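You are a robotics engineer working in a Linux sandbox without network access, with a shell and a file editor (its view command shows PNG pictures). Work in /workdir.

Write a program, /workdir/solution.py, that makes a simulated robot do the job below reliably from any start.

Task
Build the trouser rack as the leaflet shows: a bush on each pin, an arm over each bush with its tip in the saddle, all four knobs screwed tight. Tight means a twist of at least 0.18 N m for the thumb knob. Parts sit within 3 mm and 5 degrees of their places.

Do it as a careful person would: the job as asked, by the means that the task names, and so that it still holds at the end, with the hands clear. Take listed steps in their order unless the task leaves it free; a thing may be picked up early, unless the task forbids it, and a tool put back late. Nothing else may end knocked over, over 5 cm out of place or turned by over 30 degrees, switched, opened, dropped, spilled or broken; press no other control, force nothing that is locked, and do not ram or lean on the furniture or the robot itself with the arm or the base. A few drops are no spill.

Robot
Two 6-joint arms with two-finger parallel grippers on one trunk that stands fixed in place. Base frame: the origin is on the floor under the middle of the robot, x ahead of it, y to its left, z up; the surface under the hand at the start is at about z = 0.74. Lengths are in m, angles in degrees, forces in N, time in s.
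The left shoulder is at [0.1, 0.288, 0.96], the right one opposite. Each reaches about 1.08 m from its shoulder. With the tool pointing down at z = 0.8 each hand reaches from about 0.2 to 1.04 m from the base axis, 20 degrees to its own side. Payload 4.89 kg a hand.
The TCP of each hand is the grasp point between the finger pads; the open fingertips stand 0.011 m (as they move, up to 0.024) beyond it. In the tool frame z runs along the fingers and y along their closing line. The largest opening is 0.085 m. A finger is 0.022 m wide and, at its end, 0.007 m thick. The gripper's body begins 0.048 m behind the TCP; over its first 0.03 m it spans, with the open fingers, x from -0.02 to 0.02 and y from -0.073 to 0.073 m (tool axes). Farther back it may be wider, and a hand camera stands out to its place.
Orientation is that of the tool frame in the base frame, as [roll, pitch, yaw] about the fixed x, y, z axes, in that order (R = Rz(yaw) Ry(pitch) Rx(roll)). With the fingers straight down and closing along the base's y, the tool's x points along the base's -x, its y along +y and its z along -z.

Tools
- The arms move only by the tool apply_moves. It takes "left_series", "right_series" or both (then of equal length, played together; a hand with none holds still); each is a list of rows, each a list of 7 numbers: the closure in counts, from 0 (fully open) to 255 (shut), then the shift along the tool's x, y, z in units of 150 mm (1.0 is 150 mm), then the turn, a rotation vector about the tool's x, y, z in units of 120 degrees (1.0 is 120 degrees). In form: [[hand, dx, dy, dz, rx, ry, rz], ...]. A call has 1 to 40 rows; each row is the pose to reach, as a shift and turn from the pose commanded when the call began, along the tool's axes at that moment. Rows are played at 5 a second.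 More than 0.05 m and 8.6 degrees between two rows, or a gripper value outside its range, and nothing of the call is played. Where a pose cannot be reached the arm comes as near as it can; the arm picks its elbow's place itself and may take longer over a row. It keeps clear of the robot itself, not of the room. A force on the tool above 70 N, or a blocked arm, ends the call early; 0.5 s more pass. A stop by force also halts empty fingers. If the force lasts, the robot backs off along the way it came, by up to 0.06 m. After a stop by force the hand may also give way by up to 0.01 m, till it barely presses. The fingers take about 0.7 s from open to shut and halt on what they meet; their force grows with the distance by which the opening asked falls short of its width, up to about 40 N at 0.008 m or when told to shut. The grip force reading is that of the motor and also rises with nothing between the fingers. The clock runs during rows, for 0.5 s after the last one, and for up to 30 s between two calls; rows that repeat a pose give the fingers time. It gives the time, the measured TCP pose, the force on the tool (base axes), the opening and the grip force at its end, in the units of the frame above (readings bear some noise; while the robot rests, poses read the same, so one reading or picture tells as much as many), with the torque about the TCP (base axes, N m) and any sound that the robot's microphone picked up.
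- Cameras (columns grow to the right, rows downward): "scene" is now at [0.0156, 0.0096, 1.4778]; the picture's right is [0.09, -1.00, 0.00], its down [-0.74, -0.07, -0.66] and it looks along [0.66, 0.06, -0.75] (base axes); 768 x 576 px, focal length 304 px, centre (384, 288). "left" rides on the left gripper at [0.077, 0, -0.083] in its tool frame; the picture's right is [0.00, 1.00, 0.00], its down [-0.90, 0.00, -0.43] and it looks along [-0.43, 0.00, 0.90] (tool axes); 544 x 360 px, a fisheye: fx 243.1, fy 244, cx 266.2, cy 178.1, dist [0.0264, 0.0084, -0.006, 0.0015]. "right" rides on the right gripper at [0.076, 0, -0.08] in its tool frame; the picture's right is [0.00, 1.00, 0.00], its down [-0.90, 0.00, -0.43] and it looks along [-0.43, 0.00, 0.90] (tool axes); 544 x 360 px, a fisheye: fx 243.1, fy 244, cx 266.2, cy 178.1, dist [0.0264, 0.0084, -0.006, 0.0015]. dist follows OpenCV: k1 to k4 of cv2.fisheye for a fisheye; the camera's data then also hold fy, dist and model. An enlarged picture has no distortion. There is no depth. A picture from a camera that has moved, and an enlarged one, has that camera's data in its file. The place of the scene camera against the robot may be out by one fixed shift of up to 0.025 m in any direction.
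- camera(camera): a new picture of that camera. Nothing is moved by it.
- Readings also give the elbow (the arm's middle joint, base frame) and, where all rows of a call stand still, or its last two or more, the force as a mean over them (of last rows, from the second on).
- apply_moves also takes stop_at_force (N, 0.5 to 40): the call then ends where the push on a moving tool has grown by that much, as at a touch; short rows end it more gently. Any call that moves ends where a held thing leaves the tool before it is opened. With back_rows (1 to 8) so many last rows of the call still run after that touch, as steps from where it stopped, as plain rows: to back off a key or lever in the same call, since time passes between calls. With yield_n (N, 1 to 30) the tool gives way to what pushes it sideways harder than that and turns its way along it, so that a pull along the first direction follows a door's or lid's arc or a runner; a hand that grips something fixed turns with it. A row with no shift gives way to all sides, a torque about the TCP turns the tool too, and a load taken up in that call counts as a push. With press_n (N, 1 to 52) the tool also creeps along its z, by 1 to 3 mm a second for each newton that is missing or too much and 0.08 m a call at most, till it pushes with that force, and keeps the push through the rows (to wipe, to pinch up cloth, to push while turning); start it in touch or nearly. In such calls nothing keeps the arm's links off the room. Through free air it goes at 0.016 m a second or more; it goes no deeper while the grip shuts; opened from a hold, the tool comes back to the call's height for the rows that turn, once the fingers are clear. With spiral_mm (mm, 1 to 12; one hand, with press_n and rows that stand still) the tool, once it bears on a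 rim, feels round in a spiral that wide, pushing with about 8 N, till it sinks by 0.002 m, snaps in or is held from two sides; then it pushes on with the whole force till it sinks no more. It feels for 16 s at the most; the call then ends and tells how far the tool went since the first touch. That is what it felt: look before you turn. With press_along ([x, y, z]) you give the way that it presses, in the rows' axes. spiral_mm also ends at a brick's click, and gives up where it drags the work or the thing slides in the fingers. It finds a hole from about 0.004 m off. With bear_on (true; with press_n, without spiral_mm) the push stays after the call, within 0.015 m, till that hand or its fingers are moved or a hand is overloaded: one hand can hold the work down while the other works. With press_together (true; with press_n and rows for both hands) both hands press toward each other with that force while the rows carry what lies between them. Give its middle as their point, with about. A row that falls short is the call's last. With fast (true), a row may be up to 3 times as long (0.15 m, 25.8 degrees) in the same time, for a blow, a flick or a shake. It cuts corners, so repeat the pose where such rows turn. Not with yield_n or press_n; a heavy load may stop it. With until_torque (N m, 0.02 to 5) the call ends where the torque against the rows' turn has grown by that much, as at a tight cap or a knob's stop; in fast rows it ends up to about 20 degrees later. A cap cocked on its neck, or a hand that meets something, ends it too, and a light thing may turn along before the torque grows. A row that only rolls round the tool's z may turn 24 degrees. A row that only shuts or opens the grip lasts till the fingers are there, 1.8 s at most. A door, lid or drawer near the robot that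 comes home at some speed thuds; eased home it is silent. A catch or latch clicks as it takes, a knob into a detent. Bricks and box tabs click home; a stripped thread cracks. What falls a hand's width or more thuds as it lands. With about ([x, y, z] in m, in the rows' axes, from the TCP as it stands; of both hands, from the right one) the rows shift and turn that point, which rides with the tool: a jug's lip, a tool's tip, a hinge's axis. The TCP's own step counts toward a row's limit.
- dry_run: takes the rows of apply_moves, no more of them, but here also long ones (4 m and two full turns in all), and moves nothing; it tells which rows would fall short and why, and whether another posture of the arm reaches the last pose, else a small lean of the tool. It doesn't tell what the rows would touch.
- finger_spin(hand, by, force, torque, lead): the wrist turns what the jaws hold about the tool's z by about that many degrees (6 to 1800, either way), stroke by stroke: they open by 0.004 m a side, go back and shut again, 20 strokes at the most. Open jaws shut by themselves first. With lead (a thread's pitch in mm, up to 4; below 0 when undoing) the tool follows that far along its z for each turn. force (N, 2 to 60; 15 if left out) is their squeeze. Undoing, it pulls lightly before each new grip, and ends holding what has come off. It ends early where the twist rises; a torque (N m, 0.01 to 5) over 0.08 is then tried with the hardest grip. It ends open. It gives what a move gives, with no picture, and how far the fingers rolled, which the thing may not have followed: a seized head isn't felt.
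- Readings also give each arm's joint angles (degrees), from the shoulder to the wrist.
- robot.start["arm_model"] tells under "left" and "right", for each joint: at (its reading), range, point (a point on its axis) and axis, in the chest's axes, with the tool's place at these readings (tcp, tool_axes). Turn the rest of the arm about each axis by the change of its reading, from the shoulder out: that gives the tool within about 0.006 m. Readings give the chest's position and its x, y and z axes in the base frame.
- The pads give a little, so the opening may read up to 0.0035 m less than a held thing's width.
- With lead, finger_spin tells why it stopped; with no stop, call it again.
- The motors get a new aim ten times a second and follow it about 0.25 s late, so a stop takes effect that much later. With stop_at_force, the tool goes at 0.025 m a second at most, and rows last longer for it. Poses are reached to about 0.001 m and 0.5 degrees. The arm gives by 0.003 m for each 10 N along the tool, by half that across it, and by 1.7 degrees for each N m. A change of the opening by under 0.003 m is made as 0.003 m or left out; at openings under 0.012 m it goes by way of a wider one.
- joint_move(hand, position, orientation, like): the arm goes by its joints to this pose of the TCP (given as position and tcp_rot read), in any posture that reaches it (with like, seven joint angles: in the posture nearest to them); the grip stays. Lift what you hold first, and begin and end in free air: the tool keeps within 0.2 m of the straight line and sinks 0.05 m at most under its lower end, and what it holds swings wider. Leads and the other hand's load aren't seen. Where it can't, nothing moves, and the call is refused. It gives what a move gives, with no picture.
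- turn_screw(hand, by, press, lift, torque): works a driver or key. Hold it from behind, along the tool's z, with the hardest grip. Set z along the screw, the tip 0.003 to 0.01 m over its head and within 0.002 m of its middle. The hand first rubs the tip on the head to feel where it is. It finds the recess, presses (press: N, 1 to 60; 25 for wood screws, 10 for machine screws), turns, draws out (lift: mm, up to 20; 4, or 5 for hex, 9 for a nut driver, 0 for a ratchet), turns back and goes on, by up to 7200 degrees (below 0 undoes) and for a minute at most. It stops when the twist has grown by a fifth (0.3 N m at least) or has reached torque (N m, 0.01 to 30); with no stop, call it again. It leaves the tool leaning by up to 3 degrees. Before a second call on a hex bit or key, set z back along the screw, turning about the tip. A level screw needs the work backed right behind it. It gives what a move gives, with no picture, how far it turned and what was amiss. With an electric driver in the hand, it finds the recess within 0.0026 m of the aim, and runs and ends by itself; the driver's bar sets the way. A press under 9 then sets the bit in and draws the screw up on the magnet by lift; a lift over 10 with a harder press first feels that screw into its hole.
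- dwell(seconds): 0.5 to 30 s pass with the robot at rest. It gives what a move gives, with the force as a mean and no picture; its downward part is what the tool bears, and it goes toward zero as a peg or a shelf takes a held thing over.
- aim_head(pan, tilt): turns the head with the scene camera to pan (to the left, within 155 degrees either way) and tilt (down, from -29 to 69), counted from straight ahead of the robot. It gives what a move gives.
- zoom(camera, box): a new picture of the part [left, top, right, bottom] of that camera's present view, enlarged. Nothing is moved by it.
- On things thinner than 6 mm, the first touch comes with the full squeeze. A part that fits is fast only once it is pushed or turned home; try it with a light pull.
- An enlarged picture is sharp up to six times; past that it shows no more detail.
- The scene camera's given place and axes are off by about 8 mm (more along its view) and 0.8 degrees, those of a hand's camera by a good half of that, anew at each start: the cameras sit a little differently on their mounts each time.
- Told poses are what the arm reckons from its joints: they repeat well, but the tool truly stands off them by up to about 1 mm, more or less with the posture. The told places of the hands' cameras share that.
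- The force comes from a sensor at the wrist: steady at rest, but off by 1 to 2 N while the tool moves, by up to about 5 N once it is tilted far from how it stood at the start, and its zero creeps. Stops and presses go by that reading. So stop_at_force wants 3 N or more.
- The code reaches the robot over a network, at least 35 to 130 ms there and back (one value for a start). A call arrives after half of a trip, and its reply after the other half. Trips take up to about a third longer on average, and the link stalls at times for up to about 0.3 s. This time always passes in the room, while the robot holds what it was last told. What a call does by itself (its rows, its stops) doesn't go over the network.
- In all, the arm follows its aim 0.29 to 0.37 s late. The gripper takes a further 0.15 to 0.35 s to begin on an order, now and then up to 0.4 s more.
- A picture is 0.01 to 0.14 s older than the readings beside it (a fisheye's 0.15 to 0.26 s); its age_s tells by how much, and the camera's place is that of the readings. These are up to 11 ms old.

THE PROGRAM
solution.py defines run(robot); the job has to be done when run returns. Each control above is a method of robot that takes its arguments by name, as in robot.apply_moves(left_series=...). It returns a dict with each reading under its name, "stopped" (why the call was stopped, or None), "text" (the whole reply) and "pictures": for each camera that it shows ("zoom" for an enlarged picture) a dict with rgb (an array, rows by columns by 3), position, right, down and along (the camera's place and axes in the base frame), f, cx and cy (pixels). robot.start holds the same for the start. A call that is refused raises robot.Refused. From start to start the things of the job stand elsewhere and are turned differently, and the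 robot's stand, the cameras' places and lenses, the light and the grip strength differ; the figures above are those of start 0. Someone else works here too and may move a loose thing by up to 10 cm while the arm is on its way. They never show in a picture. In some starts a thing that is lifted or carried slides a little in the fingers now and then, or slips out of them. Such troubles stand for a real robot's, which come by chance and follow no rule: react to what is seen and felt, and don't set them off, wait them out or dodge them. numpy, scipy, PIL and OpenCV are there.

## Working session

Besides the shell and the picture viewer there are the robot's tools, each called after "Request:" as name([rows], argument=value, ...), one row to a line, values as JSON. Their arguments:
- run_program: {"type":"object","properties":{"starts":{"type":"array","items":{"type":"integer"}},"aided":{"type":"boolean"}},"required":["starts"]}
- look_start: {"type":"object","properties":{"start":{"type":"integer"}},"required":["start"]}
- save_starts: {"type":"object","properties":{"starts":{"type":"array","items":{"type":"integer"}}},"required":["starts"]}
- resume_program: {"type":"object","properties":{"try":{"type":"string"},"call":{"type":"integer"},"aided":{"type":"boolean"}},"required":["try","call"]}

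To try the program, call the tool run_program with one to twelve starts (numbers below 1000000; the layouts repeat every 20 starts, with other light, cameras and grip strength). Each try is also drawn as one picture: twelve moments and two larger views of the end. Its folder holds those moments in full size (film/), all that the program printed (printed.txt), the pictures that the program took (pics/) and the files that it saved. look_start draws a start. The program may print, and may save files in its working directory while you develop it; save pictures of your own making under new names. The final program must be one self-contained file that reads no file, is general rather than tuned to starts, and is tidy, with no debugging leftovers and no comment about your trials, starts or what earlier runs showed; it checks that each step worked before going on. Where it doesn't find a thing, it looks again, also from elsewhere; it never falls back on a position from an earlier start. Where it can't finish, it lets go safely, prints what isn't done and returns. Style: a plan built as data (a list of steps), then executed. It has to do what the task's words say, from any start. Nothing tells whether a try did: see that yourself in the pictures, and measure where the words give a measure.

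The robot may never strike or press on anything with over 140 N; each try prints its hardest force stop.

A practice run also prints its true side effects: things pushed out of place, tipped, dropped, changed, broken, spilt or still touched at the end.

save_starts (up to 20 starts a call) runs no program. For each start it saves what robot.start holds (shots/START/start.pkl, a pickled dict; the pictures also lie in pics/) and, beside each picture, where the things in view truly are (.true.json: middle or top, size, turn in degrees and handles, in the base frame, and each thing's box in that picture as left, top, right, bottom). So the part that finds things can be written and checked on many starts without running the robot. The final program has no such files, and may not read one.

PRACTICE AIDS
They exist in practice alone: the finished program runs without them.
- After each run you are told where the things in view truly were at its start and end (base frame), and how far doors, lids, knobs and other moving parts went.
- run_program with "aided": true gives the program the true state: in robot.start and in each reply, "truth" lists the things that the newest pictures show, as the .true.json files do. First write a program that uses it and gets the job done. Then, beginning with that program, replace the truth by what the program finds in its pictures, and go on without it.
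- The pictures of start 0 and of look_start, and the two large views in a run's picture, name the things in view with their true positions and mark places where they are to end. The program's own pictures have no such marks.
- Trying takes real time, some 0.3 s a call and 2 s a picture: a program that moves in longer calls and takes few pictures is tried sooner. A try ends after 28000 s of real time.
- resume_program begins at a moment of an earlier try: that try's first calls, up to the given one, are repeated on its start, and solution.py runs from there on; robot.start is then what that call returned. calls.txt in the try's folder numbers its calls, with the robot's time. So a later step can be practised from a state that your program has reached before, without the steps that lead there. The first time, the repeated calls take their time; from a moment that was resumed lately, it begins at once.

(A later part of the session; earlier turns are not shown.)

Request:
resume_program(try="013_start3", call=186, aided=true)

```text
start 3: the program ran to its end; ended at 361 s after 17 calls; force stops 0; side effects: tr arm0 is still touched; picture: runs/016_start3/film.png
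truly, at the start (base frame, m): rack frame middle [0.525, 0.01, 0.775], turned -90.0 degrees; nylon bush middle [0.37, 0.245, 0.756], turned 110.0 degrees; trouser arm middle [0.525, 0.325, 0.762], turned -90.0 degrees; nylon bush middle [0.418, 0.262, 0.756], turned -167.0 degrees; trouser arm middle [0.525, 0.39, 0.762], turned -90.0 degrees; nylon bush middle [0.37, -0.257, 0.756], turned -39.0 degrees; trouser arm middle [0.525, -0.305, 0.762], turned -90.0 degrees; nylon bush middle [0.542, -0.419, 0.756], turned -167.0 degrees; trouser arm middle [0.525, -0.37, 0.762], turned -90.0 degrees; thumb knob middle [0.534, 0.275, 0.756], turned 126.0 degrees; thumb knob middle [0.596, 0.264, 0.756], turned -171.0 degrees; thumb knob middle [0.514, -0.234, 0.756], turned -102.0 degrees; thumb knob middle [0.619, -0.414, 0.756], turned -29.0 degrees; cream work board middle [0.525, 0.01, 0.748], turned -90.0 degrees; white lounge t-shirt middle [0.838, -0.083, 0.784], its own corners (two of the hem, then the upper outer ends) [[0.932, -0.075, 0.743], [0.828, -0.101, 0.742], [0.919, 0.046, 0.752], [0.907, -0.142, 0.741]], the middle of its top edge [0.728, -0.051, 0.745], 12% lying open; rack leaflet middle [0.885, -0.424, 0.873], turned -94.0 degrees
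truly, at the end (base frame, m): rack frame middle [0.525, 0.01, 0.775], turned -90.0 degrees; nylon bush middle [0.657, 0.144, 0.786], turned 91.0 degrees; trouser arm middle [0.521, 0.144, 0.795], turned -90.0 degrees; nylon bush middle [0.657, 0.054, 0.786], turned 178.0 degrees; trouser arm middle [0.525, 0.39, 0.762], turned -90.0 degrees; nylon bush middle [0.657, -0.125, 0.786], turned -24.0 degrees; trouser arm middle [0.525, -0.305, 0.762], turned -90.0 degrees; nylon bush middle [0.657, -0.035, 0.786], turned -137.0 degrees; trouser arm middle [0.525, -0.37, 0.762], turned -90.0 degrees; thumb knob middle [0.534, 0.275, 0.756], turned 126.0 degrees; thumb knob middle [0.596, 0.264, 0.756], turned -171.0 degrees; thumb knob middle [0.514, -0.234, 0.756], turned -102.0 degrees; thumb knob middle [0.619, -0.414, 0.756], turned -29.0 degrees; cream work board middle [0.525, 0.01, 0.748], turned -90.0 degrees; olive lounge shorts middle [0.849, 0.234, 0.77], its own corners (two of the hem, then the upper outer ends) [[0.898, 0.226, 0.741], [0.894, 0.337, 0.741], [0.778, 0.359, 0.744], [0.752, 0.218, 0.743]], the middle of its top edge [0.826, 0.316, 0.741], 19% lying open; white lounge t-shirt middle [0.838, -0.083, 0.784], its own corners (two of the hem, then the upper outer ends) [[0.932, -0.075, 0.743], [0.828, -0.101, 0.742], [0.919, 0.046, 0.752], [0.907, -0.142, 0.741]], the middle of its top edge [0.728, -0.051, 0.745], 12% lying open
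```

```bash
cd /workdir/runs; cat 016*/log.txt
```

```text
[-0.04, -0.03, 0.01]
(1.5, 0, 4) [ 1.2 -0.1 -4.2] [-0.2 -0.2  0. ] [0.0, -0.05, 0.0]
(0, 0, 4) [ 0.3 -0.2 -4.4] [-0.4  0.   0. ] [-0.04, -0.08, 0.0]
(3, 0, 4) [ 3.1 -0.4 -4.6] [-0.8  0.2  0. ] [-0.07, -0.13, -0.01]
(1.5, 1.3, 4) [ 1.2  0.9 -4.2] [0.  0.4 0. ] [-0.08, -0.04, 0.0]
(1.5, -1.3, 4) [ 1.4 -0.7 -4.3] [-0.7  2.5 -0.2] [0.0, -0.1, 0.13]
(1.5, 0, 4) [ 1.4 -0.6 -4.4] [-0.7  1.2  0.3] [-0.06, -0.09, 0.05]
(1.5, 0, 7) [ 1.2 -0.6 -6.1] [-1.   0.6  2.7] [-0.09, -0.23, 0.03]
(0, 0, 7) [ 0.4 -0.6 -6.6] [1.6 1.  3.2] [-0.09, -0.32, 0.03]
(3, 0, 7) [ 1.7 -0.3 -6.6] [-3.2  0.7  2.3] [-0.1, -0.22, 0.04]
(1.5, 1.3, 7) [ 1.7  0.6 -6.8] [-0.6 -0.1  0.8] [-0.04, -0.16, -0.01]
(1.5, -1.3, 7) [ 1.3 -0.9 -6.5] [-0.7  3.1  1.2] [0.04, -0.13, 0.08]
(1.5, 0, 7) [ 1.4 -0.7 -6.7] [-1.   1.3  2.8] [-0.04, -0.28, 0.06]
(1.5, 0, 8) [ 1.4 -0.6 -6.8] [-0.9  1.4  3.3] [-0.09, -0.27, 0.01]
(1.5, 0, 9) [ 1.3 -0.2 -7.1] [-1.3  1.4  5.5] [-0.05, -0.25, -0.04]
```

```bash
cd /workdir; ls; ls dev dev/src; wc -l dev/src/*
```

```text
dev
pics
runs
shots
solution.py
start0
runs 014,015 INVALID (resume script opened fingers; set hand.grip=SHUT on resume). t_dim.py: sleeve r really 6.7 (varies), bore 7.36, sleeve end -40.2
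dev:
ba.py
ba2.py
base.py
build.sh
collect.py
data.py
exp1.py
geo.py
geo2.py
lib.py
m0.npy
mont.py
mounts.pkl
shot0.py
show.py
src
t_cal.py
t_dim.py
t_fr.py
t_noise.py
t_pin.py
t_rec.py
t_spot.py
trace.py
vis0.py

dev/src:
00_head.py
10_pose.py
20_solids.py
30_vision.py
40_find.py
45_recognise.py
50_hand.py
55_bench.py
60_setup.py
65_handle.py
70_build.py
80_plan.py
   24 dev/src/00_head.py
   73 dev/src/10_pose.py
  194 dev/src/20_solids.py
  161 dev/src/30_vision.py
   55 dev/src/40_find.py
   60 dev/src/45_recognise.py
  147 dev/src/50_hand.py
  151 dev/src/55_bench.py
  119 dev/src/60_setup.py
  128 dev/src/65_handle.py
  163 dev/src/70_build.py
   57 dev/src/80_plan.py
 1332 total
```

```bash
cd /workdir/dev/src; cat 00_head.py 10_pose.py 20_solids.py 30_vision.py
```

```text
"""Builds the trouser rack in the leaflet's order: four bushes, four arms, four knobs.

Every part is found by fitting a solid model of it to the edges in the hand cameras' pictures.
Lengths are in m, angles in degrees, poses are 4 x 4 matrices.
"""
import collections
import itertools

import cv2
import numpy as np
from scipy.spatial.transform import Rotation

MM = 0.001
X, Y, Z = np.eye(3)


class Failed(Exception):
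    """A step did not work out."""


class Moved(Failed):
    """The frame is not where it was."""


# ---------------------------------------------------------------------------------------- poses

def unit(v):
    return v / np.maximum(np.linalg.norm(v, axis=-1, keepdims=True), 1e-12)


def wrap(degrees):
    return (degrees + 180.0) % 360.0 - 180.0


def shift(*v):
    pose = np.eye(4)
    pose[:3, 3] = np.ravel(v)
    return pose


def raised(pose, mm):
    return shift(mm * MM * Z) @ pose


def turn(axis, degrees=1.0):
    pose = np.eye(4)
    pose[:3, :3] = cv2.Rodrigues(np.radians(degrees) * np.asarray(axis, float))[0]
    return pose


def inverse(pose):
    return np.linalg.inv(pose)


def place(pose, points):
    return np.asarray(points, float) @ pose[:3, :3].T + pose[:3, 3]


def origin(pose):
    return pose[:3, 3].copy()


def rotation(pose):
    return Rotation.from_matrix(pose[:3, :3]).as_rotvec(degrees=True)


def turn_about(point, motion):
    return shift(point) @ motion @ shift(-np.asarray(point))


def angle_between(a, b):
    return np.degrees(np.arctan2(np.linalg.norm(np.cross(a, b)), np.dot(a, b)))


def swing(a, b):
    """The rotation vector of the shortest turn from direction a to direction b."""
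    return unit(np.cross(a, b)) * angle_between(a, b)


def heading(v):
    return np.degrees(np.arctan2(v[1], v[0]))


def distance(a, b):
    return float(np.linalg.norm(np.subtract(a, b)))


def tool_pose(point, yaw=0.0, lean=(0.0, 0.0, 0.0)):
    """The tool pointing down, turned by yaw and then leant by a level rotation vector."""
    return shift(point) @ turn(lean) @ turn(Z, yaw) @ turn(Y, 180)


def yaw_and_lean(tool):
    lean = swing(Z, -tool[:3, 2])
    return heading(-(turn(-lean) @ tool)[:3, 0]), lean


# --------------------------------------------------------------------------------------- solids

class Cylinder:
    """A cylinder between two points, given in mm. Only the named rims and sides show as edges."""

    def __init__(self, a, b, radius, rims=(0, 1), sides=True, solid=True, flutes=0):
        self.a, self.radius, self.solid = np.array(a) * MM, radius * MM, solid
        self.length, self.axis = distance(a, b) * MM, unit(np.subtract(b, a))
        self.crest = self.radius + (0.5 * MM if flutes else 0.0)
        u = unit(np.cross(Y, self.axis))
        v = np.cross(self.axis, u)

        def rim(t):
            r = self.radius + (self.crest - self.radius) * np.cos(flutes * t)
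            return r * (np.cos(t) * u + np.sin(t) * v)

        t = np.linspace(0, 2 * np.pi, int(16 + 5 * radius), endpoint=False)[:, None]
        self.rims = [(self.a + k * self.length * self.axis + rim(t), unit(rim(t + 1e-3) - rim(t)))
                     for k in rims]
        n = int(min(self.length / MM, 8 + self.length / (3 * MM))) if sides else 0
        self.spine = self.a + (np.arange(n)[:, None] + 0.5) / max(n, 1) * self.length * self.axis

    def edges(self, eye):
        out = eye - self.a - ((eye - self.a) @ self.axis) * self.axis
        c = min(self.radius / np.linalg.norm(out), 1.0)
        side = np.sqrt(1 - c * c) * np.cross(self.axis, unit(out))
        radius = (self.radius + 2 * self.crest) / 3
        along = np.tile(self.axis, (len(self.spine), 1))
        return self.rims + [(self.spine + radius * (c * unit(out) + s * side), along) for s in (-1, 1)]

    def blocks(self, eye, rays):
        skin = 0.1 * MM
        start, climb = (eye - self.a) @ self.axis, rays @ self.axis + 1e-12
        o, d = eye - self.a - start * self.axis, rays - climb[:, None] * self.axis
        a, b = (d * d).sum(1) + 1e-18, d @ o
        square = b * b - a * (o @ o - (2 * self.radius - self.crest - skin) ** 2)
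        root = np.sqrt(np.maximum(square, 0))
        ends = (skin - start) / climb, (self.length - skin - start) / climb
        enter = np.maximum((-b - root) / a, np.minimum(*ends))
        leave = np.minimum((-b + root) / a, np.maximum(*ends))
        return (square > 0) & (enter < np.minimum(leave, 1)) & (leave > 0)

    def clearance(self, points):
        along = (points - self.a) @ self.axis
        out = np.linalg.norm(points - self.a - along[:, None] * self.axis, axis=1) - self.crest
        return outside(np.c_[out, abs(along - self.length / 2) - self.length / 2])


class Line:
    """A straight edge between two points, given in mm."""

    solid = False

    def __init__(self, a, b, spacing):
        points = np.linspace(a, b, int(distance(a, b) / spacing) + 2)[1:-1] * MM
        self.line = points, np.tile(unit(np.subtract(b, a)), (len(points), 1))

    def edges(self, eye):
        return [self.line]


class Box:
    """A box between two corners, given in mm, that hides and blocks but shows no edges."""

    solid = True

    def __init__(self, a, b):
        self.low, self.high = np.minimum(a, b) * MM, np.maximum(a, b) * MM

    def edges(self, eye):
        return []

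    def blocks(self, eye, rays):
        skin = 0.1 * MM
        a, b = (self.low + skin - eye) / (rays + 1e-12), (self.high - skin - eye) / (rays + 1e-12)
        enter, leave = np.minimum(a, b).max(1), np.maximum(a, b).min(1)
        return (enter < np.minimum(leave, 1)) & (leave > 0)

    def clearance(self, points):
        return outside(np.maximum(self.low - points, points - self.high))

    def lattice(self):
        return np.array(list(itertools.product(*np.linspace(self.low, self.high, 4).T)))


def outside(excess):
    """Signed distance to a solid, from how far a point lies beyond each of its bounds."""
    return np.linalg.norm(np.maximum(excess, 0), axis=1) + np.minimum(excess.max(1), 0)


class Body:
    def __init__(self, name, middle, *solids):
        self.name, self.middle, self.solids = name, np.array(middle) * MM, solids


class Thing:
    """A body at a pose; match is the share of its edges that the pictures bear out."""

    def __init__(self, body, pose, match=0.0):
        self.body, self.pose, self.match = body, pose, match
        self.middle, self.axis = place(pose, body.middle), pose[:3, 2]

    def moved(self, motion):
        return Thing(self.body, motion @ self.pose, self.match)

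    def edges(self, eye):
        eye = place(inverse(self.pose), eye)
        points, tangents = zip(*(line for solid in self.body.solids for line in solid.edges(eye)))
        return place(self.pose, np.vstack(points)), np.vstack(tangents) @ self.pose[:3, :3].T

    def hides(self, eye, points):
        back = inverse(self.pose)
        eye, rays = place(back, eye), (points - eye) @ back[:3, :3].T
        return np.any([solid.blocks(eye, rays) for solid in self.body.solids if solid.solid], axis=0)

    def clearance(self, points):
        points = place(inverse(self.pose), np.atleast_2d(points))
        return np.min([solid.clearance(points) for solid in self.body.solids if solid.solid], axis=0)


# The frame's x runs from the saddles to the pins, and its origin lies on the work board.
PIN_X, PIN_YS = 132, (135, 45, -135, -45)
RAIL_TOP, ARM_AXIS, BUSH_TOP, PIN_TOP = 30, 40, 46.6, 54
BOTH = (-1, 1)
FRAME = Body("frame", (0, 0, RAIL_TOP),
             Box((114, -200, 0), (150, 200, 29.6)),
             Box((-130, -200, 0), (-150, 200, 29.6)),
             *(Box((-131, 180 * s, 0), (115, 200 * s, 29.6)) for s in BOTH),
             *(Box((-131, 199 * s, 4), (145, 206 * s, 24)) for s in BOTH),
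             *(Box((-147, y + 9.6 * s, 30), (-133, y + 12 * s, 46.7)) for y in PIN_YS for s in BOTH),
             *(Cylinder((PIN_X, y, RAIL_TOP), (PIN_X, y, PIN_TOP - 1), 3, rims=(1,)) for y in PIN_YS),
             *(Line((x, -180, z), (x, 180, z), 6) for x in (-149.5, -130.5, 114.5, 149.5) for z in (0, 29.5)),
             *(Line((-130, y, z), (114, y, z), 6) for y in (-199.5, -180.5, 180.5, 199.5) for z in (0, 29.5)))
# What the hands keep off besides: the arms' rests, and all that lies or stands behind the board.
SURROUNDINGS = Body("surroundings", (0, 0, 0),
                    *(Box((120 * r, 297 * s, 0), (140 * r, 398 * s, 8)) for r in BOTH for s in BOTH),
                    Box((205, -400, 20), (600, 400, 135)),
                    Box((245, -900, 0), (600, 900, 270)))
PIN_END = Body("pin", (0, 0, 48),
               Cylinder((0, 0, 48), (0, 0, PIN_TOP - 1), 3, rims=(1,)),
               Cylinder((0, 0, 50), (0, 0, PIN_TOP), 2, rims=(1,), sides=False))
BARE_PIN = Body("pin", (0, 0, 48), *PIN_END.solids, Cylinder((0, 0, 34), (0, 0, 47.25), 3, rims=(1,)))
PIN_WITH_ARM = Body("pin", (0, 0, 48), *PIN_END.solids,
                    Cylinder((0, 0, 40), (0, 0, BUSH_TOP), 7.1, rims=(1,), sides=False),
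                    Cylinder((0, 0, 34), (0, 0, 46), 12.5, rims=(1,), sides=False))
BUSH = Body("bush", (0, 0, 7),
            Cylinder((0, 0, 0), (0, 0, 4), 11),
            Cylinder((0, 0, 3), (0, 0, 16.6), 7, rims=(1,)),
            Cylinder((0, 0, 0), (0, 0, 16.6), 3.35, sides=False, solid=False))
KNOB = Body("knob", (0, 0, 8.4), Cylinder((0, 0, 0.2), (0, 0, 16.6), 13.4, flutes=12))
# An arm's origin is the middle of its eye, and its x runs from the tip to the eye.
EYE = Body("eye", (0, 0, 0),
           Cylinder((0, 0, -6), (0, 0, 6), 12.5),
           Cylinder((0, 0, -6), (0, 0, 6), 7.4, sides=False, solid=False),
           Cylinder((-40, 0, 0), (-11, 0, 0), 6, rims=()))
ARM = Body("arm", (-135, 0, 0), *EYE.solids,
           Cylinder((-242, 0, 0), (-40.3, 0, 0), 7),
           Cylinder((-282, 0, 0), (-242, 0, 0), 6, rims=(0,)))
ROD = Body("arm", (0, 0, 0), *ARM.solids)     # an arm that turns about its eye


def fingertip(gap):
    """How far the fingertips stand beyond the TCP at this opening."""
    return np.interp(gap, [0.0, 0.014, 0.028, 0.04, 0.052, 0.07, 0.085],
                     [23.6, 23.6, 23.0, 21.7, 19.8, 15.6, 10.4]) * MM


def gripper(gap):
    """The fingers, their links and the palm in the tool's frame; only the pads show as edges."""
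    y, z = gap / 2 / MM, fingertip(gap) / MM
    solids = [Box((-38, -40, -150), (38, 40, -64))]
    for s in BOTH:
        face, back = y * s, (y + 6.6) * s
        solids += [Line((11, back, z - 37), (11, back, z - 4), 1),
                   Line((-11, face, z - 37), (-11, face, z - 4), 1),
                   Line((11, face, z - 37.5), (11, back, z - 37.5), 0.5),
                   Line((8.8, face, z), (8.8, back, z), 0.4),
                   Box((-11, face, z - 37.5), (11, back, z - 3)),
                   Box((-8.8, face, z - 7), (8.8, back, z)),
                   Box((-7.5, (y + 4) * s, z - 40), (7.5, (y + 13.5) * s, z - 9)),
                   Box((-14, (y + 7) * s, z - 50), (14, (y + 15) * s, z - 38)),
                   Box((-14, (y + 10) * s, z - 62), (14, (y + 31) * s, z - 42)),
                   Box((-20, (y / 2 + 4.5) * s, -70), (20, (y + 14) * s, z - 50)),
                   Box((-14, 25 * s, -95), (14, (62 + y / 4) * s, z - 62))]
    return Body("gripper", (0, 0, z), *solids)


def hull(gap):
    """Points all through the gripper, its camera and the wrist, in the tool's frame."""
    boxes = [solid for solid in gripper(gap).solids if solid.solid]
    boxes += [Box((38, -22, -112), (100, 22, -68)), Box((-45, -45, -290), (45, 45, -150))]
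    return np.vstack([box.lattice() for box in boxes])


# ------------------------------------------------------------------------- fitting to pictures

def told_pose(picture):
    pose = shift(picture["position"])
    axes = np.column_stack([picture[name] for name in ("right", "down", "along")])
    pose[:3, :3] = Rotation.from_matrix(axes).as_matrix()
    return pose


def sample(image, pixels):
    pixels = pixels.astype(np.float32)
    return cv2.remap(image, pixels[..., 0], pixels[..., 1], cv2.INTER_LINEAR)


class Shot:
    """A picture with its camera's pose and, for a hand camera, the tool's pose and opening."""

    def __init__(self, picture, camera, tool=None, gap=None):
        self.picture, self.camera, self.tool, self.gap = picture, camera, tool, gap
        self.rgb = np.asarray(picture["rgb"], np.float32)
        self.size = np.array(self.rgb.shape[1::-1])
        self.screens = [] if tool is None else [Thing(gripper(gap), tool)]
        self.fields = {}

    @property
    def eye(self):
        return origin(self.camera)

    def project(self, points):
        v, lens = (points - self.eye) @ self.camera[:3, :3], self.picture
        if "dist" in lens:
            out = np.hypot(v[..., 0], v[..., 1]) + 1e-9
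            angle = np.arctan2(out, v[..., 2])
            scale = angle * np.polyval(np.r_[lens["dist"][::-1], 1], angle ** 2) / out
        else:
            scale = 1 / np.maximum(v[..., 2], 1e-4)
        return v[..., :2] * (scale * lens["f"])[..., None] + [lens["cx"] - 0.5, lens["cy"] - 0.5]

    def box_round(self, point, radius):
        half = min(self.picture["f"] * radius / distance(point, self.eye), self.size.min() / 2)
        middle = np.clip(self.project(np.array([point]))[0], half, self.size - half)
        return np.r_[middle - half, middle + half]

    def shows(self, points, screens=()):
        pixels = self.project(points)
        shown = ((pixels > 3) & (pixels < self.size - 4)).all(1)
        for thing in [*screens, *self.screens]:
            shown[shown] = ~thing.hides(self.eye, points[shown])
        return shown

    def field(self, point, grain):
        """The edges, as doubled-angle vectors, of the picture shrunk to this grain at the point."""
        own = max((point - self.eye) @ self.camera[:3, 2], 0.05) / self.picture["f"]
        level = max(0, round(2 * np.log2(grain / own)))
        if level not in self.fields:
            width = round(self.size[0] * 2 ** (-level / 2))
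            scale = width / self.size[0]
            rgb = cv2.resize(self.rgb, None, fx=scale, fy=scale, interpolation=cv2.INTER_AREA)
            light = cv2.GaussianBlur(rgb.mean(2), (0, 0), 4) + 10
            rgb = cv2.GaussianBlur(rgb, (0, 0), 0.7 if level else 0.9)
            gx, gy = cv2.Scharr(rgb, -1, 1, 0) / 32, cv2.Scharr(rgb, -1, 0, 1) / 32
            doubled = np.dstack([(gx * gx - gy * gy).sum(2), 2 * (gx * gy).sum(2)])
            self.fields[level] = doubled * (2.5 / light[..., None]), scale
        return self.fields[level]


class Outline:
    """The edges of a thing that one shot should show."""

    def __init__(self, thing, shot, grain, screens):
        points, tangents = thing.edges(shot.eye)
        shown = shot.shows(points, [thing, *screens])
        self.shot, self.points = shot, points[shown]
        self.field, self.scale = shot.field(self.points.mean(0) if shown.any() else thing.middle, grain)
        along = unit(self.pixels(self.points + 1e-4 * tangents[shown]) - self.pixels(self.points))
        self.normals = along[:, ::-1] * [-1, 1]
        nx, ny = self.normals.T
        self.doubled = np.c_[nx * nx - ny * ny, 2 * nx * ny].astype(np.float32)

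    def pixels(self, points):
        return (self.shot.project(points) + 0.5) * self.scale - 0.5

    def strength(self, pixels):
        """How strong an edge of each point's direction is at these pixels; 1 is a faint one."""
        a, b = np.moveaxis(sample(self.field, pixels), -1, 0)
        aligned = a * self.doubled[:, :1] + b * self.doubled[:, 1:]
        return np.sqrt(np.maximum(2 * aligned - np.hypot(a, b), 0))

    def nearest_edges(self):
        """The way along each normal to the likeliest edge, in pixels, and how sure that edge is."""
        steps = np.arange(-5.0, 5.1, 0.5)
        profile = self.strength(self.pixels(self.points)[:, None] + steps[:, None] * self.normals[:, None])
        before, here, after = profile[:, :-4], profile[:, 2:-2], profile[:, 4:]
        peaks = (here >= profile[:, 1:-3]) & (here >= profile[:, 3:-1])
        best = np.argmax(peaks * here / (here + 3) * np.exp(-steps[2:-2] ** 2 / 18), axis=1)
        a, b, c, peak = (v[np.arange(len(best)), best] for v in (before, here, after, peaks))
        way = steps[2:-2][best] + np.clip((c - a) / np.maximum(2 * (2 * b - a - c), 1e-6), -0.6, 0.6)
        return way, peak * b * b / (b * b + 1)

    def slopes(self, thing):
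        """Pixels along each normal per mm and per degree that the thing moves in its own axes."""
        here, axes = self.pixels(self.points), thing.pose[:3, :3]
        per_mm = np.column_stack([((self.pixels(self.points + 0.1 * MM * axis) - here) * self.normals).sum(1)
                                  for axis in axes.T]) * 10
        return np.c_[per_mm, np.radians(np.cross((self.points - thing.middle) @ axes / MM, per_mm))]


def outlines(thing, shots, grain, screens):
    found = (Outline(thing, shot, grain * MM, screens) for shot in shots)
    return [outline for outline in found if len(outline.points) > 5]


def nudged(thing, step):
    """The thing moved in its own axes by (x, y, z in mm, then a rotation vector in degrees)."""
    return Thing(thing.body, thing.pose @ shift(step[:3] * MM) @ turn_about(thing.body.middle, turn(step[3:])))


def fit(thing, shots, slack, grains, screens=(), rounds=3):
    """Draws a thing onto the edges in the shots, at ever finer grain (mm a pixel).

    The slack tells how far it is likely to be off, in the form that nudged takes.
    """
    start, step, match = thing, np.zeros(6), 0.0
    stiffness = np.diag(1 / np.maximum(slack, 1e-4) ** 2)
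    for grain in np.repeat(grains, rounds):
        seen = outlines(thing, shots, grain, screens)
        if not seen:
            return Thing(thing.body, thing.pose)
        way, sure = (np.concatenate(v) for v in zip(*(outline.nearest_edges() for outline in seen)))
        slopes = np.vstack([outline.slopes(thing) for outline in seen])
        change = np.zeros(6)
        for spread in (3.0, 2.0, 1.4, 1.0, 0.8):
            weighted = slopes.T * (sure / (1 + ((way - slopes @ change) / spread) ** 2) ** 2)
            change = np.linalg.solve(weighted @ slopes + stiffness, weighted @ way - stiffness @ step)
        match = float(np.mean(sure * np.exp(-(way - slopes @ change) ** 2 / 1.5)))
        step += change
        thing = nudged(start, step)
    return Thing(thing.body, thing.pose, match)


def lattice(reach, step):
    """Offsets within this reach (x, y, z in mm), a step apart."""
    lines = [np.arange(-int(r / step), int(r / step) + 1) * step * MM for r in reach]
    return np.stack(np.meshgrid(*lines), -1).reshape(-1, 3)


def scan(thing, shots, offsets, grain, screens=()):
    """The thing shifted by that one of the offsets at which its edges are borne out best."""
    total, count = np.zeros(len(offsets)), 1
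    for outline in outlines(thing, shots, grain, screens):
        strength = outline.strength(outline.pixels(outline.points[:, None] + offsets))
        total += (strength / (strength + 2)).sum(0)
        count += len(strength)
    best = np.argmax(total)
    return Thing(thing.body, shift(offsets[best]) @ thing.pose, total[best] / count)


def ranked(things):
    return sorted(things, key=lambda thing: -thing.match)
```

```bash
cd /workdir/dev/src; cat 40_find.py 45_recognise.py 50_hand.py
```

```text
# ------------------------------------------------------------------------------- spotting parts

class TopView:
    """A shot redrawn as seen from straight above, on the level of a point and all round it."""

    CELL, HALF = 1.5 * MM, 180

    def __init__(self, shot, centre):
        steps = np.arange(-self.HALF, self.HALF + 1) * self.CELL
        self.points = centre + np.stack(np.meshgrid(steps, steps, [0.0]), -1)[:, :, 0]
        coarse = self.points[::4, ::4]
        shown = shot.shows(coarse.reshape(-1, 3)).reshape(coarse.shape[:2])
        self.shown = cv2.resize(shown.astype(np.float32), self.points.shape[:2]) > 0.99
        red, green, blue = np.moveaxis(np.log(sample(shot.rgb, shot.project(self.points)) + 15), -1, 0)
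        self.blue, self.dark = blue - red, -np.maximum(red, blue)

    def beside(self, image, reach, degrees):
        """What the image holds this many mm away from each cell, in the given direction."""
        way = turn(Z, degrees)[:2, 0] * reach * MM / self.CELL
        return cv2.warpAffine(image, np.c_[np.eye(2), -way], image.shape, borderMode=cv2.BORDER_REPLICATE)

    def blobs(self, image):
        """By how much a spot of a small part's size stands out from most of its surroundings."""
        smooth = cv2.GaussianBlur(image, (0, 0), 1.5)
        ring = np.sort([self.beside(smooth, 23, a) for a in range(0, 360, 30)], axis=0)
        return cv2.GaussianBlur(image, (0, 0), 4) - ring[6:11].mean(0)

    def bars(self):
        """How far a grey bar of an arm's size stands out from both of its sides, and its heading."""
        image, headings, scores = cv2.GaussianBlur(self.blue, (0, 0), 1.5), np.arange(0, 180, 4), []
        for a in headings:
            sides = np.maximum(self.beside(image, 13, a + 90), self.beside(image, 13, a - 90))
            end = np.round(turn(Z, a)[:2, 0] * 80).astype(int)
            line = cv2.line(np.zeros((161, 161), np.float32), (80 - end).tolist(), (80 + end).tolist(), 1)
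            ridge = np.tanh((image - sides) / 0.08) * self.shown
            scores.append(cv2.filter2D(ridge, -1, line / line.sum(), borderType=cv2.BORDER_CONSTANT))
        return np.max(scores, axis=0), headings[np.argmax(scores, axis=0)]

    def spot(self, body):
        """Rough guesses at the things of this body that the view shows."""
        headings = np.zeros(self.shown.shape)
        if body is ARM:
            score, headings = self.bars()
        else:
            score = self.blobs(self.blue if body is BUSH else self.dark - np.maximum(2 * self.blue - 0.5, 0))
        score, found = score * self.shown, []
        while score.max() > 0.2 and len(found) < 8:
            cell = np.unravel_index(np.argmax(score), score.shape)
            pose = shift(self.points[cell]) @ turn(Z, headings[cell])
            found.append(Thing(body, pose @ shift(-body.middle), float(score[cell])))
            along, across, _ = np.moveaxis(abs(place(inverse(pose), self.points)), -1, 0)
            score[(along < (0.22 if body is ARM else 0.02)) & (across < 0.02)] = 0
        return found


# ---------------------------------------------------------------------------- recognising parts

def best(things):
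    return ranked(things)[0]


def spun(thing, spin):
    return nudged(thing, np.r_[0, 0, 0, spin])


def sharpen(thing, shots, slack, screens=()):
    """The last, fine fit of a thing that is already within a millimetre or so."""
    if thing.body is KNOB:
        slack = (*slack[:5], 8)
        thing = best(fit(spun(thing, flute * Z), shots, slack, (0.3,), screens)
                     for flute in (-10, 0, 10))
    return fit(thing, shots, slack, (0.3, 0.15), screens)


def recognise_round(guess, shots, screens):
    """The pose of a bush or knob near the guess, whether it stands, leans, lies or is upside down."""
    body = guess.body
    tilts = [(0, 0)] + [(28, a) for a in range(0, 360, 45)]
    if body is BUSH:
        tilts += [(107, a) for a in range(0, 360, 20)] + [(180, 0)]
    else:
        tilts += [(90, a) for a in range(0, 180, 20)]
    poses = (shift(guess.middle) @ turn(Z, a) @ turn(Y, tilt) @ shift(-body.middle) for tilt, a in tilts)
    rough = ranked(scan(Thing(body, pose), shots, lattice((10, 10, 10), 2), 1.0, screens) for pose in poses)
    close = ranked(fit(thing, shots, (4, 4, 4, 20, 20, 0), (1.0, 0.5), screens) for thing in rough[:5])
    return best(sharpen(thing, shots, (1, 1, 1, 5, 5, 0), screens) for thing in close[:2])


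def recognise_rod(guess, shots, screens):
    """The two ways, likelier first, in which an arm may lie along the guess."""
    axes = guess.pose[:3, :3].T
    rod = best(scan(spun(guess, yaw * Z), shots, lattice((0, 8, 0), 1) @ axes, 1.4, screens)
               for yaw in range(-4, 5))
    ways = (best(scan(spun(spun(rod, end * Z), roll * X), shots, lattice((50, 2, 0), 1) @ axes, 1.0, screens)
                 for roll in (-40, 0, 40)) for end in (0, 180))
    return ranked(ways)


def recognise_arm(guess, shots, screens):
    """The pose of an arm near the guess: first its eye, then the way that its rod runs from there."""
    eyes = (Thing(EYE, guess.pose @ turn(X, roll)) for roll in range(-60, 61, 20))
    rough = ranked(scan(eye, shots, lattice((24, 12, 14), 2), 1.0, screens) for eye in eyes)
    eye = best(fit(eye, shots, (3, 3, 3, 15, 3, 1), (1.0, 0.5, 0.25), screens) for eye in rough[:3])
    rods = (Thing(ROD, turn_about(eye.middle, turn(pitch * guess.pose[:3, 1])) @ eye.pose) for pitch in (-3, 0, 3))
    rod = best(fit(rod, shots, (0, 0, 0, 0, 3, 3), (1.4, 0.7, 0.35), screens) for rod in rods)
    return Thing(ARM, rod.pose @ turn(X, 180 * (rod.axis[2] < 0)), min(eye.match, 1.5 * rod.match))


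def recognise_frame(guess, shots, reach, grain, yaws=(0,), screens=()):
    """The frame, lying level at the guess's height and within this reach of it (mm)."""
    offsets = lattice((reach, reach, 0), 1.5 * grain)
    frame = best(scan(spun(guess, yaw * Z), shots, offsets, grain, screens) for yaw in yaws)
    return fit(frame, shots, (2 * grain, 2 * grain, 0, 0, 0, 2), (grain, grain / 2), screens)


# ---------------------------------------------------------------------------------------- hands

SHOULDER = np.array([0.06, 0.42, 0.96])     # where the left arm's first two axes cross
ARM_SPAN, ARM_OFFSET, WRIST_LINK, WRIST_TO_TCP = 0.812, 0.133, 0.1, 0.242
TWIST_LIMIT = 172.0
SHUT = 255
SIDEWAYS_GIVE = 0.15 * MM      # for each newton across the tool


def counts(gap):
    return float(np.interp(gap, [0.0, 0.0133, 0.0285, 0.0525, 0.085], [SHUT, 215, 170, 100, 0]))


class Hand:
    """One arm with its gripper and camera."""

    def __init__(self, robot, side):
        self.robot, self.side = robot, side
        self.sign = 1 if side == "left" else -1
        self.reply = robot.start
        self.lens = robot.start["pictures"][side]
        self.mount = inverse(self.pose) @ told_pose(self.lens)
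        self.aim, self.samples = self.pose, 1
        self.grip = 0
        self.held = None        # the part between the fingers, in the tool's frame

    def reading(self, name):
        return np.array(self.reply[f"{self.side}_{name}"], float)

    @property
    def pose(self):
        pose = shift(self.reading("position"))
        pose[:3, :3] = Rotation.from_euler("xyz", self.reading("tcp_rot"), degrees=True).as_matrix()
        return pose

    @property
    def gap(self):
        return float(self.reading("finger_gap"))

    @property
    def force(self):
        return self.reading("contact_force")

    @property
    def torque(self):
        return self.reading("ft_torque")[2]

    @property
    def twist(self):
        return self.posture(self.aim)[1]

    def posture(self, tool):
        """The reach left to spare and the last joint's twist with the tool at this pose."""
        wrist = place(tool, -WRIST_TO_TCP * Z) - SHOULDER * [1, self.sign, 1]
        aside = np.degrees(np.arcsin(min(1.0, ARM_OFFSET / np.hypot(*wrist[:2]))))
        across = turn(Z, heading(wrist) + self.sign * aside)[:3, 1]
        link = unit(np.cross(tool[:3, 2], across))
        spare = ARM_SPAN - np.linalg.norm(wrist - (wrist @ across) * across - WRIST_LINK * link)
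        return spare, heading(-link @ tool[:3, :2])

    def reaches(self, tool):
        spare, twist = self.posture(tool)
        return spare > 0 and abs(twist) <= TWIST_LIMIT

    def path(self, start, goal, step):
        """Poses from start to goal, with the wrist turning the way that its range allows."""
        (yaw, lean), (end_yaw, end_lean) = yaw_and_lean(start), yaw_and_lean(goal)
        twist = self.posture(goal)[1] - self.posture(start)[1]
        sweep = twist + wrap(end_yaw - yaw - twist)
        way = origin(goal) - origin(start)
        n = int(max(np.linalg.norm(way) / step, (abs(sweep) + distance(lean, end_lean)) / 8)) + 1
        return [tool_pose(origin(start) + k * way, yaw + k * sweep, lean + k * (end_lean - lean))
                for k in np.arange(1, n + 1) / n]

    def series(self, rows):
        """(closure, pose) rows in the form that the robot takes."""
        steps = [(grip, inverse(self.aim) @ goal) for grip, goal in rows]
        return {f"{self.side}_series": [np.r_[grip, origin(step) / 0.15, rotation(step) / 120].round(6).tolist()
                                        for grip, step in steps]}

    def play(self, rows, **options):
        """Plays (closure, pose) rows and tells why they were stopped, if they were."""
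        for first in range(0, len(rows), 40):
            batch = rows[first:first + 40]
            self.reply = self.robot.apply_moves(**self.series(batch), **options)
            self.grip, goal = batch[-1]
            self.track(goal)
            if self.reply["stopped"]:
                return self.reply["stopped"]
        return None

    def track(self, goal):
        """Keeps the commanded pose, from which rows count, in step with the noisy readings."""
        error = inverse(goal) @ self.pose
        astray = np.linalg.norm(origin(error)) > 3 * MM or np.linalg.norm(rotation(error)) > 2
        self.samples = 1 if astray or self.reply["stopped"] else min(self.samples + 1, 5)
        self.aim = goal @ shift(origin(error) / self.samples) @ turn(rotation(error) / self.samples)

    def move(self, *goals, step=0.04, rest=0, gap=None):
        """Goes through free air by way of these poses."""
        grip = self.grip if gap is None else counts(gap)
        poses = [pose for a, b in zip((self.aim,) + goals, goals) for pose in self.path(a, b, step)]
        stopped = self.play([(grip, pose) for pose in poses + poses[-1:] * rest])
        if stopped or distance(origin(self.pose), origin(goals[-1])) > 8 * MM:
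            raise Failed(f"the {self.side} hand did not get to its place ({stopped or 'it fell short'})")

    def feel(self, goal, force):
        """Goes slowly toward the goal and tells whether it met something on the way."""
        poses = self.path(self.aim, goal, 4 * MM)
        return bool(self.play([(self.grip, pose) for pose in poses], stop_at_force=force))

    def press(self, goal):
        """Goes a short way to a goal that may lie just inside something, and gives the force at rest there."""
        poses = self.path(self.aim, goal, 2 * MM)
        if not self.play([(self.grip, pose) for pose in poses + poses[-1:] * 3]):
            self.aim = goal
        return self.force

    def roll(self, rows, **options):
        """Plays (closure, degrees about the tool's z, way along it) rows and tells whether they were stopped."""
        series = [[float(grip), 0.0, 0.0, float(way / 0.15), 0.0, 0.0, float(degrees / 120)]
                  for grip, degrees, way in rows]
        self.reply = self.robot.apply_moves(**{f"{self.side}_series": series}, **options)
        self.grip, degrees, way = rows[-1]
        self.track(self.aim @ shift(way * Z) @ turn(Z, degrees))
        return bool(self.reply["stopped"])

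    def steady_torque(self):
        """The mean of a few readings of the torque about the vertical."""
        readings = [self.torque]
        for _ in range(3):
            self.reply = self.robot.dwell(seconds=0.5)
            readings.append(self.torque)
        return float(np.mean(readings))

    def set_gap(self, gap):
        self.play([(counts(gap), self.aim)])

    def zoom(self, box):
        picture = self.robot.zoom(camera=self.side, box=[int(v) for v in box])["pictures"]["zoom"]
        return Shot(picture, self.pose @ self.mount, self.pose, self.gap)

    def look(self, point, radius):
        """An enlarged picture of what lies within this radius of the point."""
        return self.zoom(Shot(self.lens, self.pose @ self.mount).box_round(point, radius))
```

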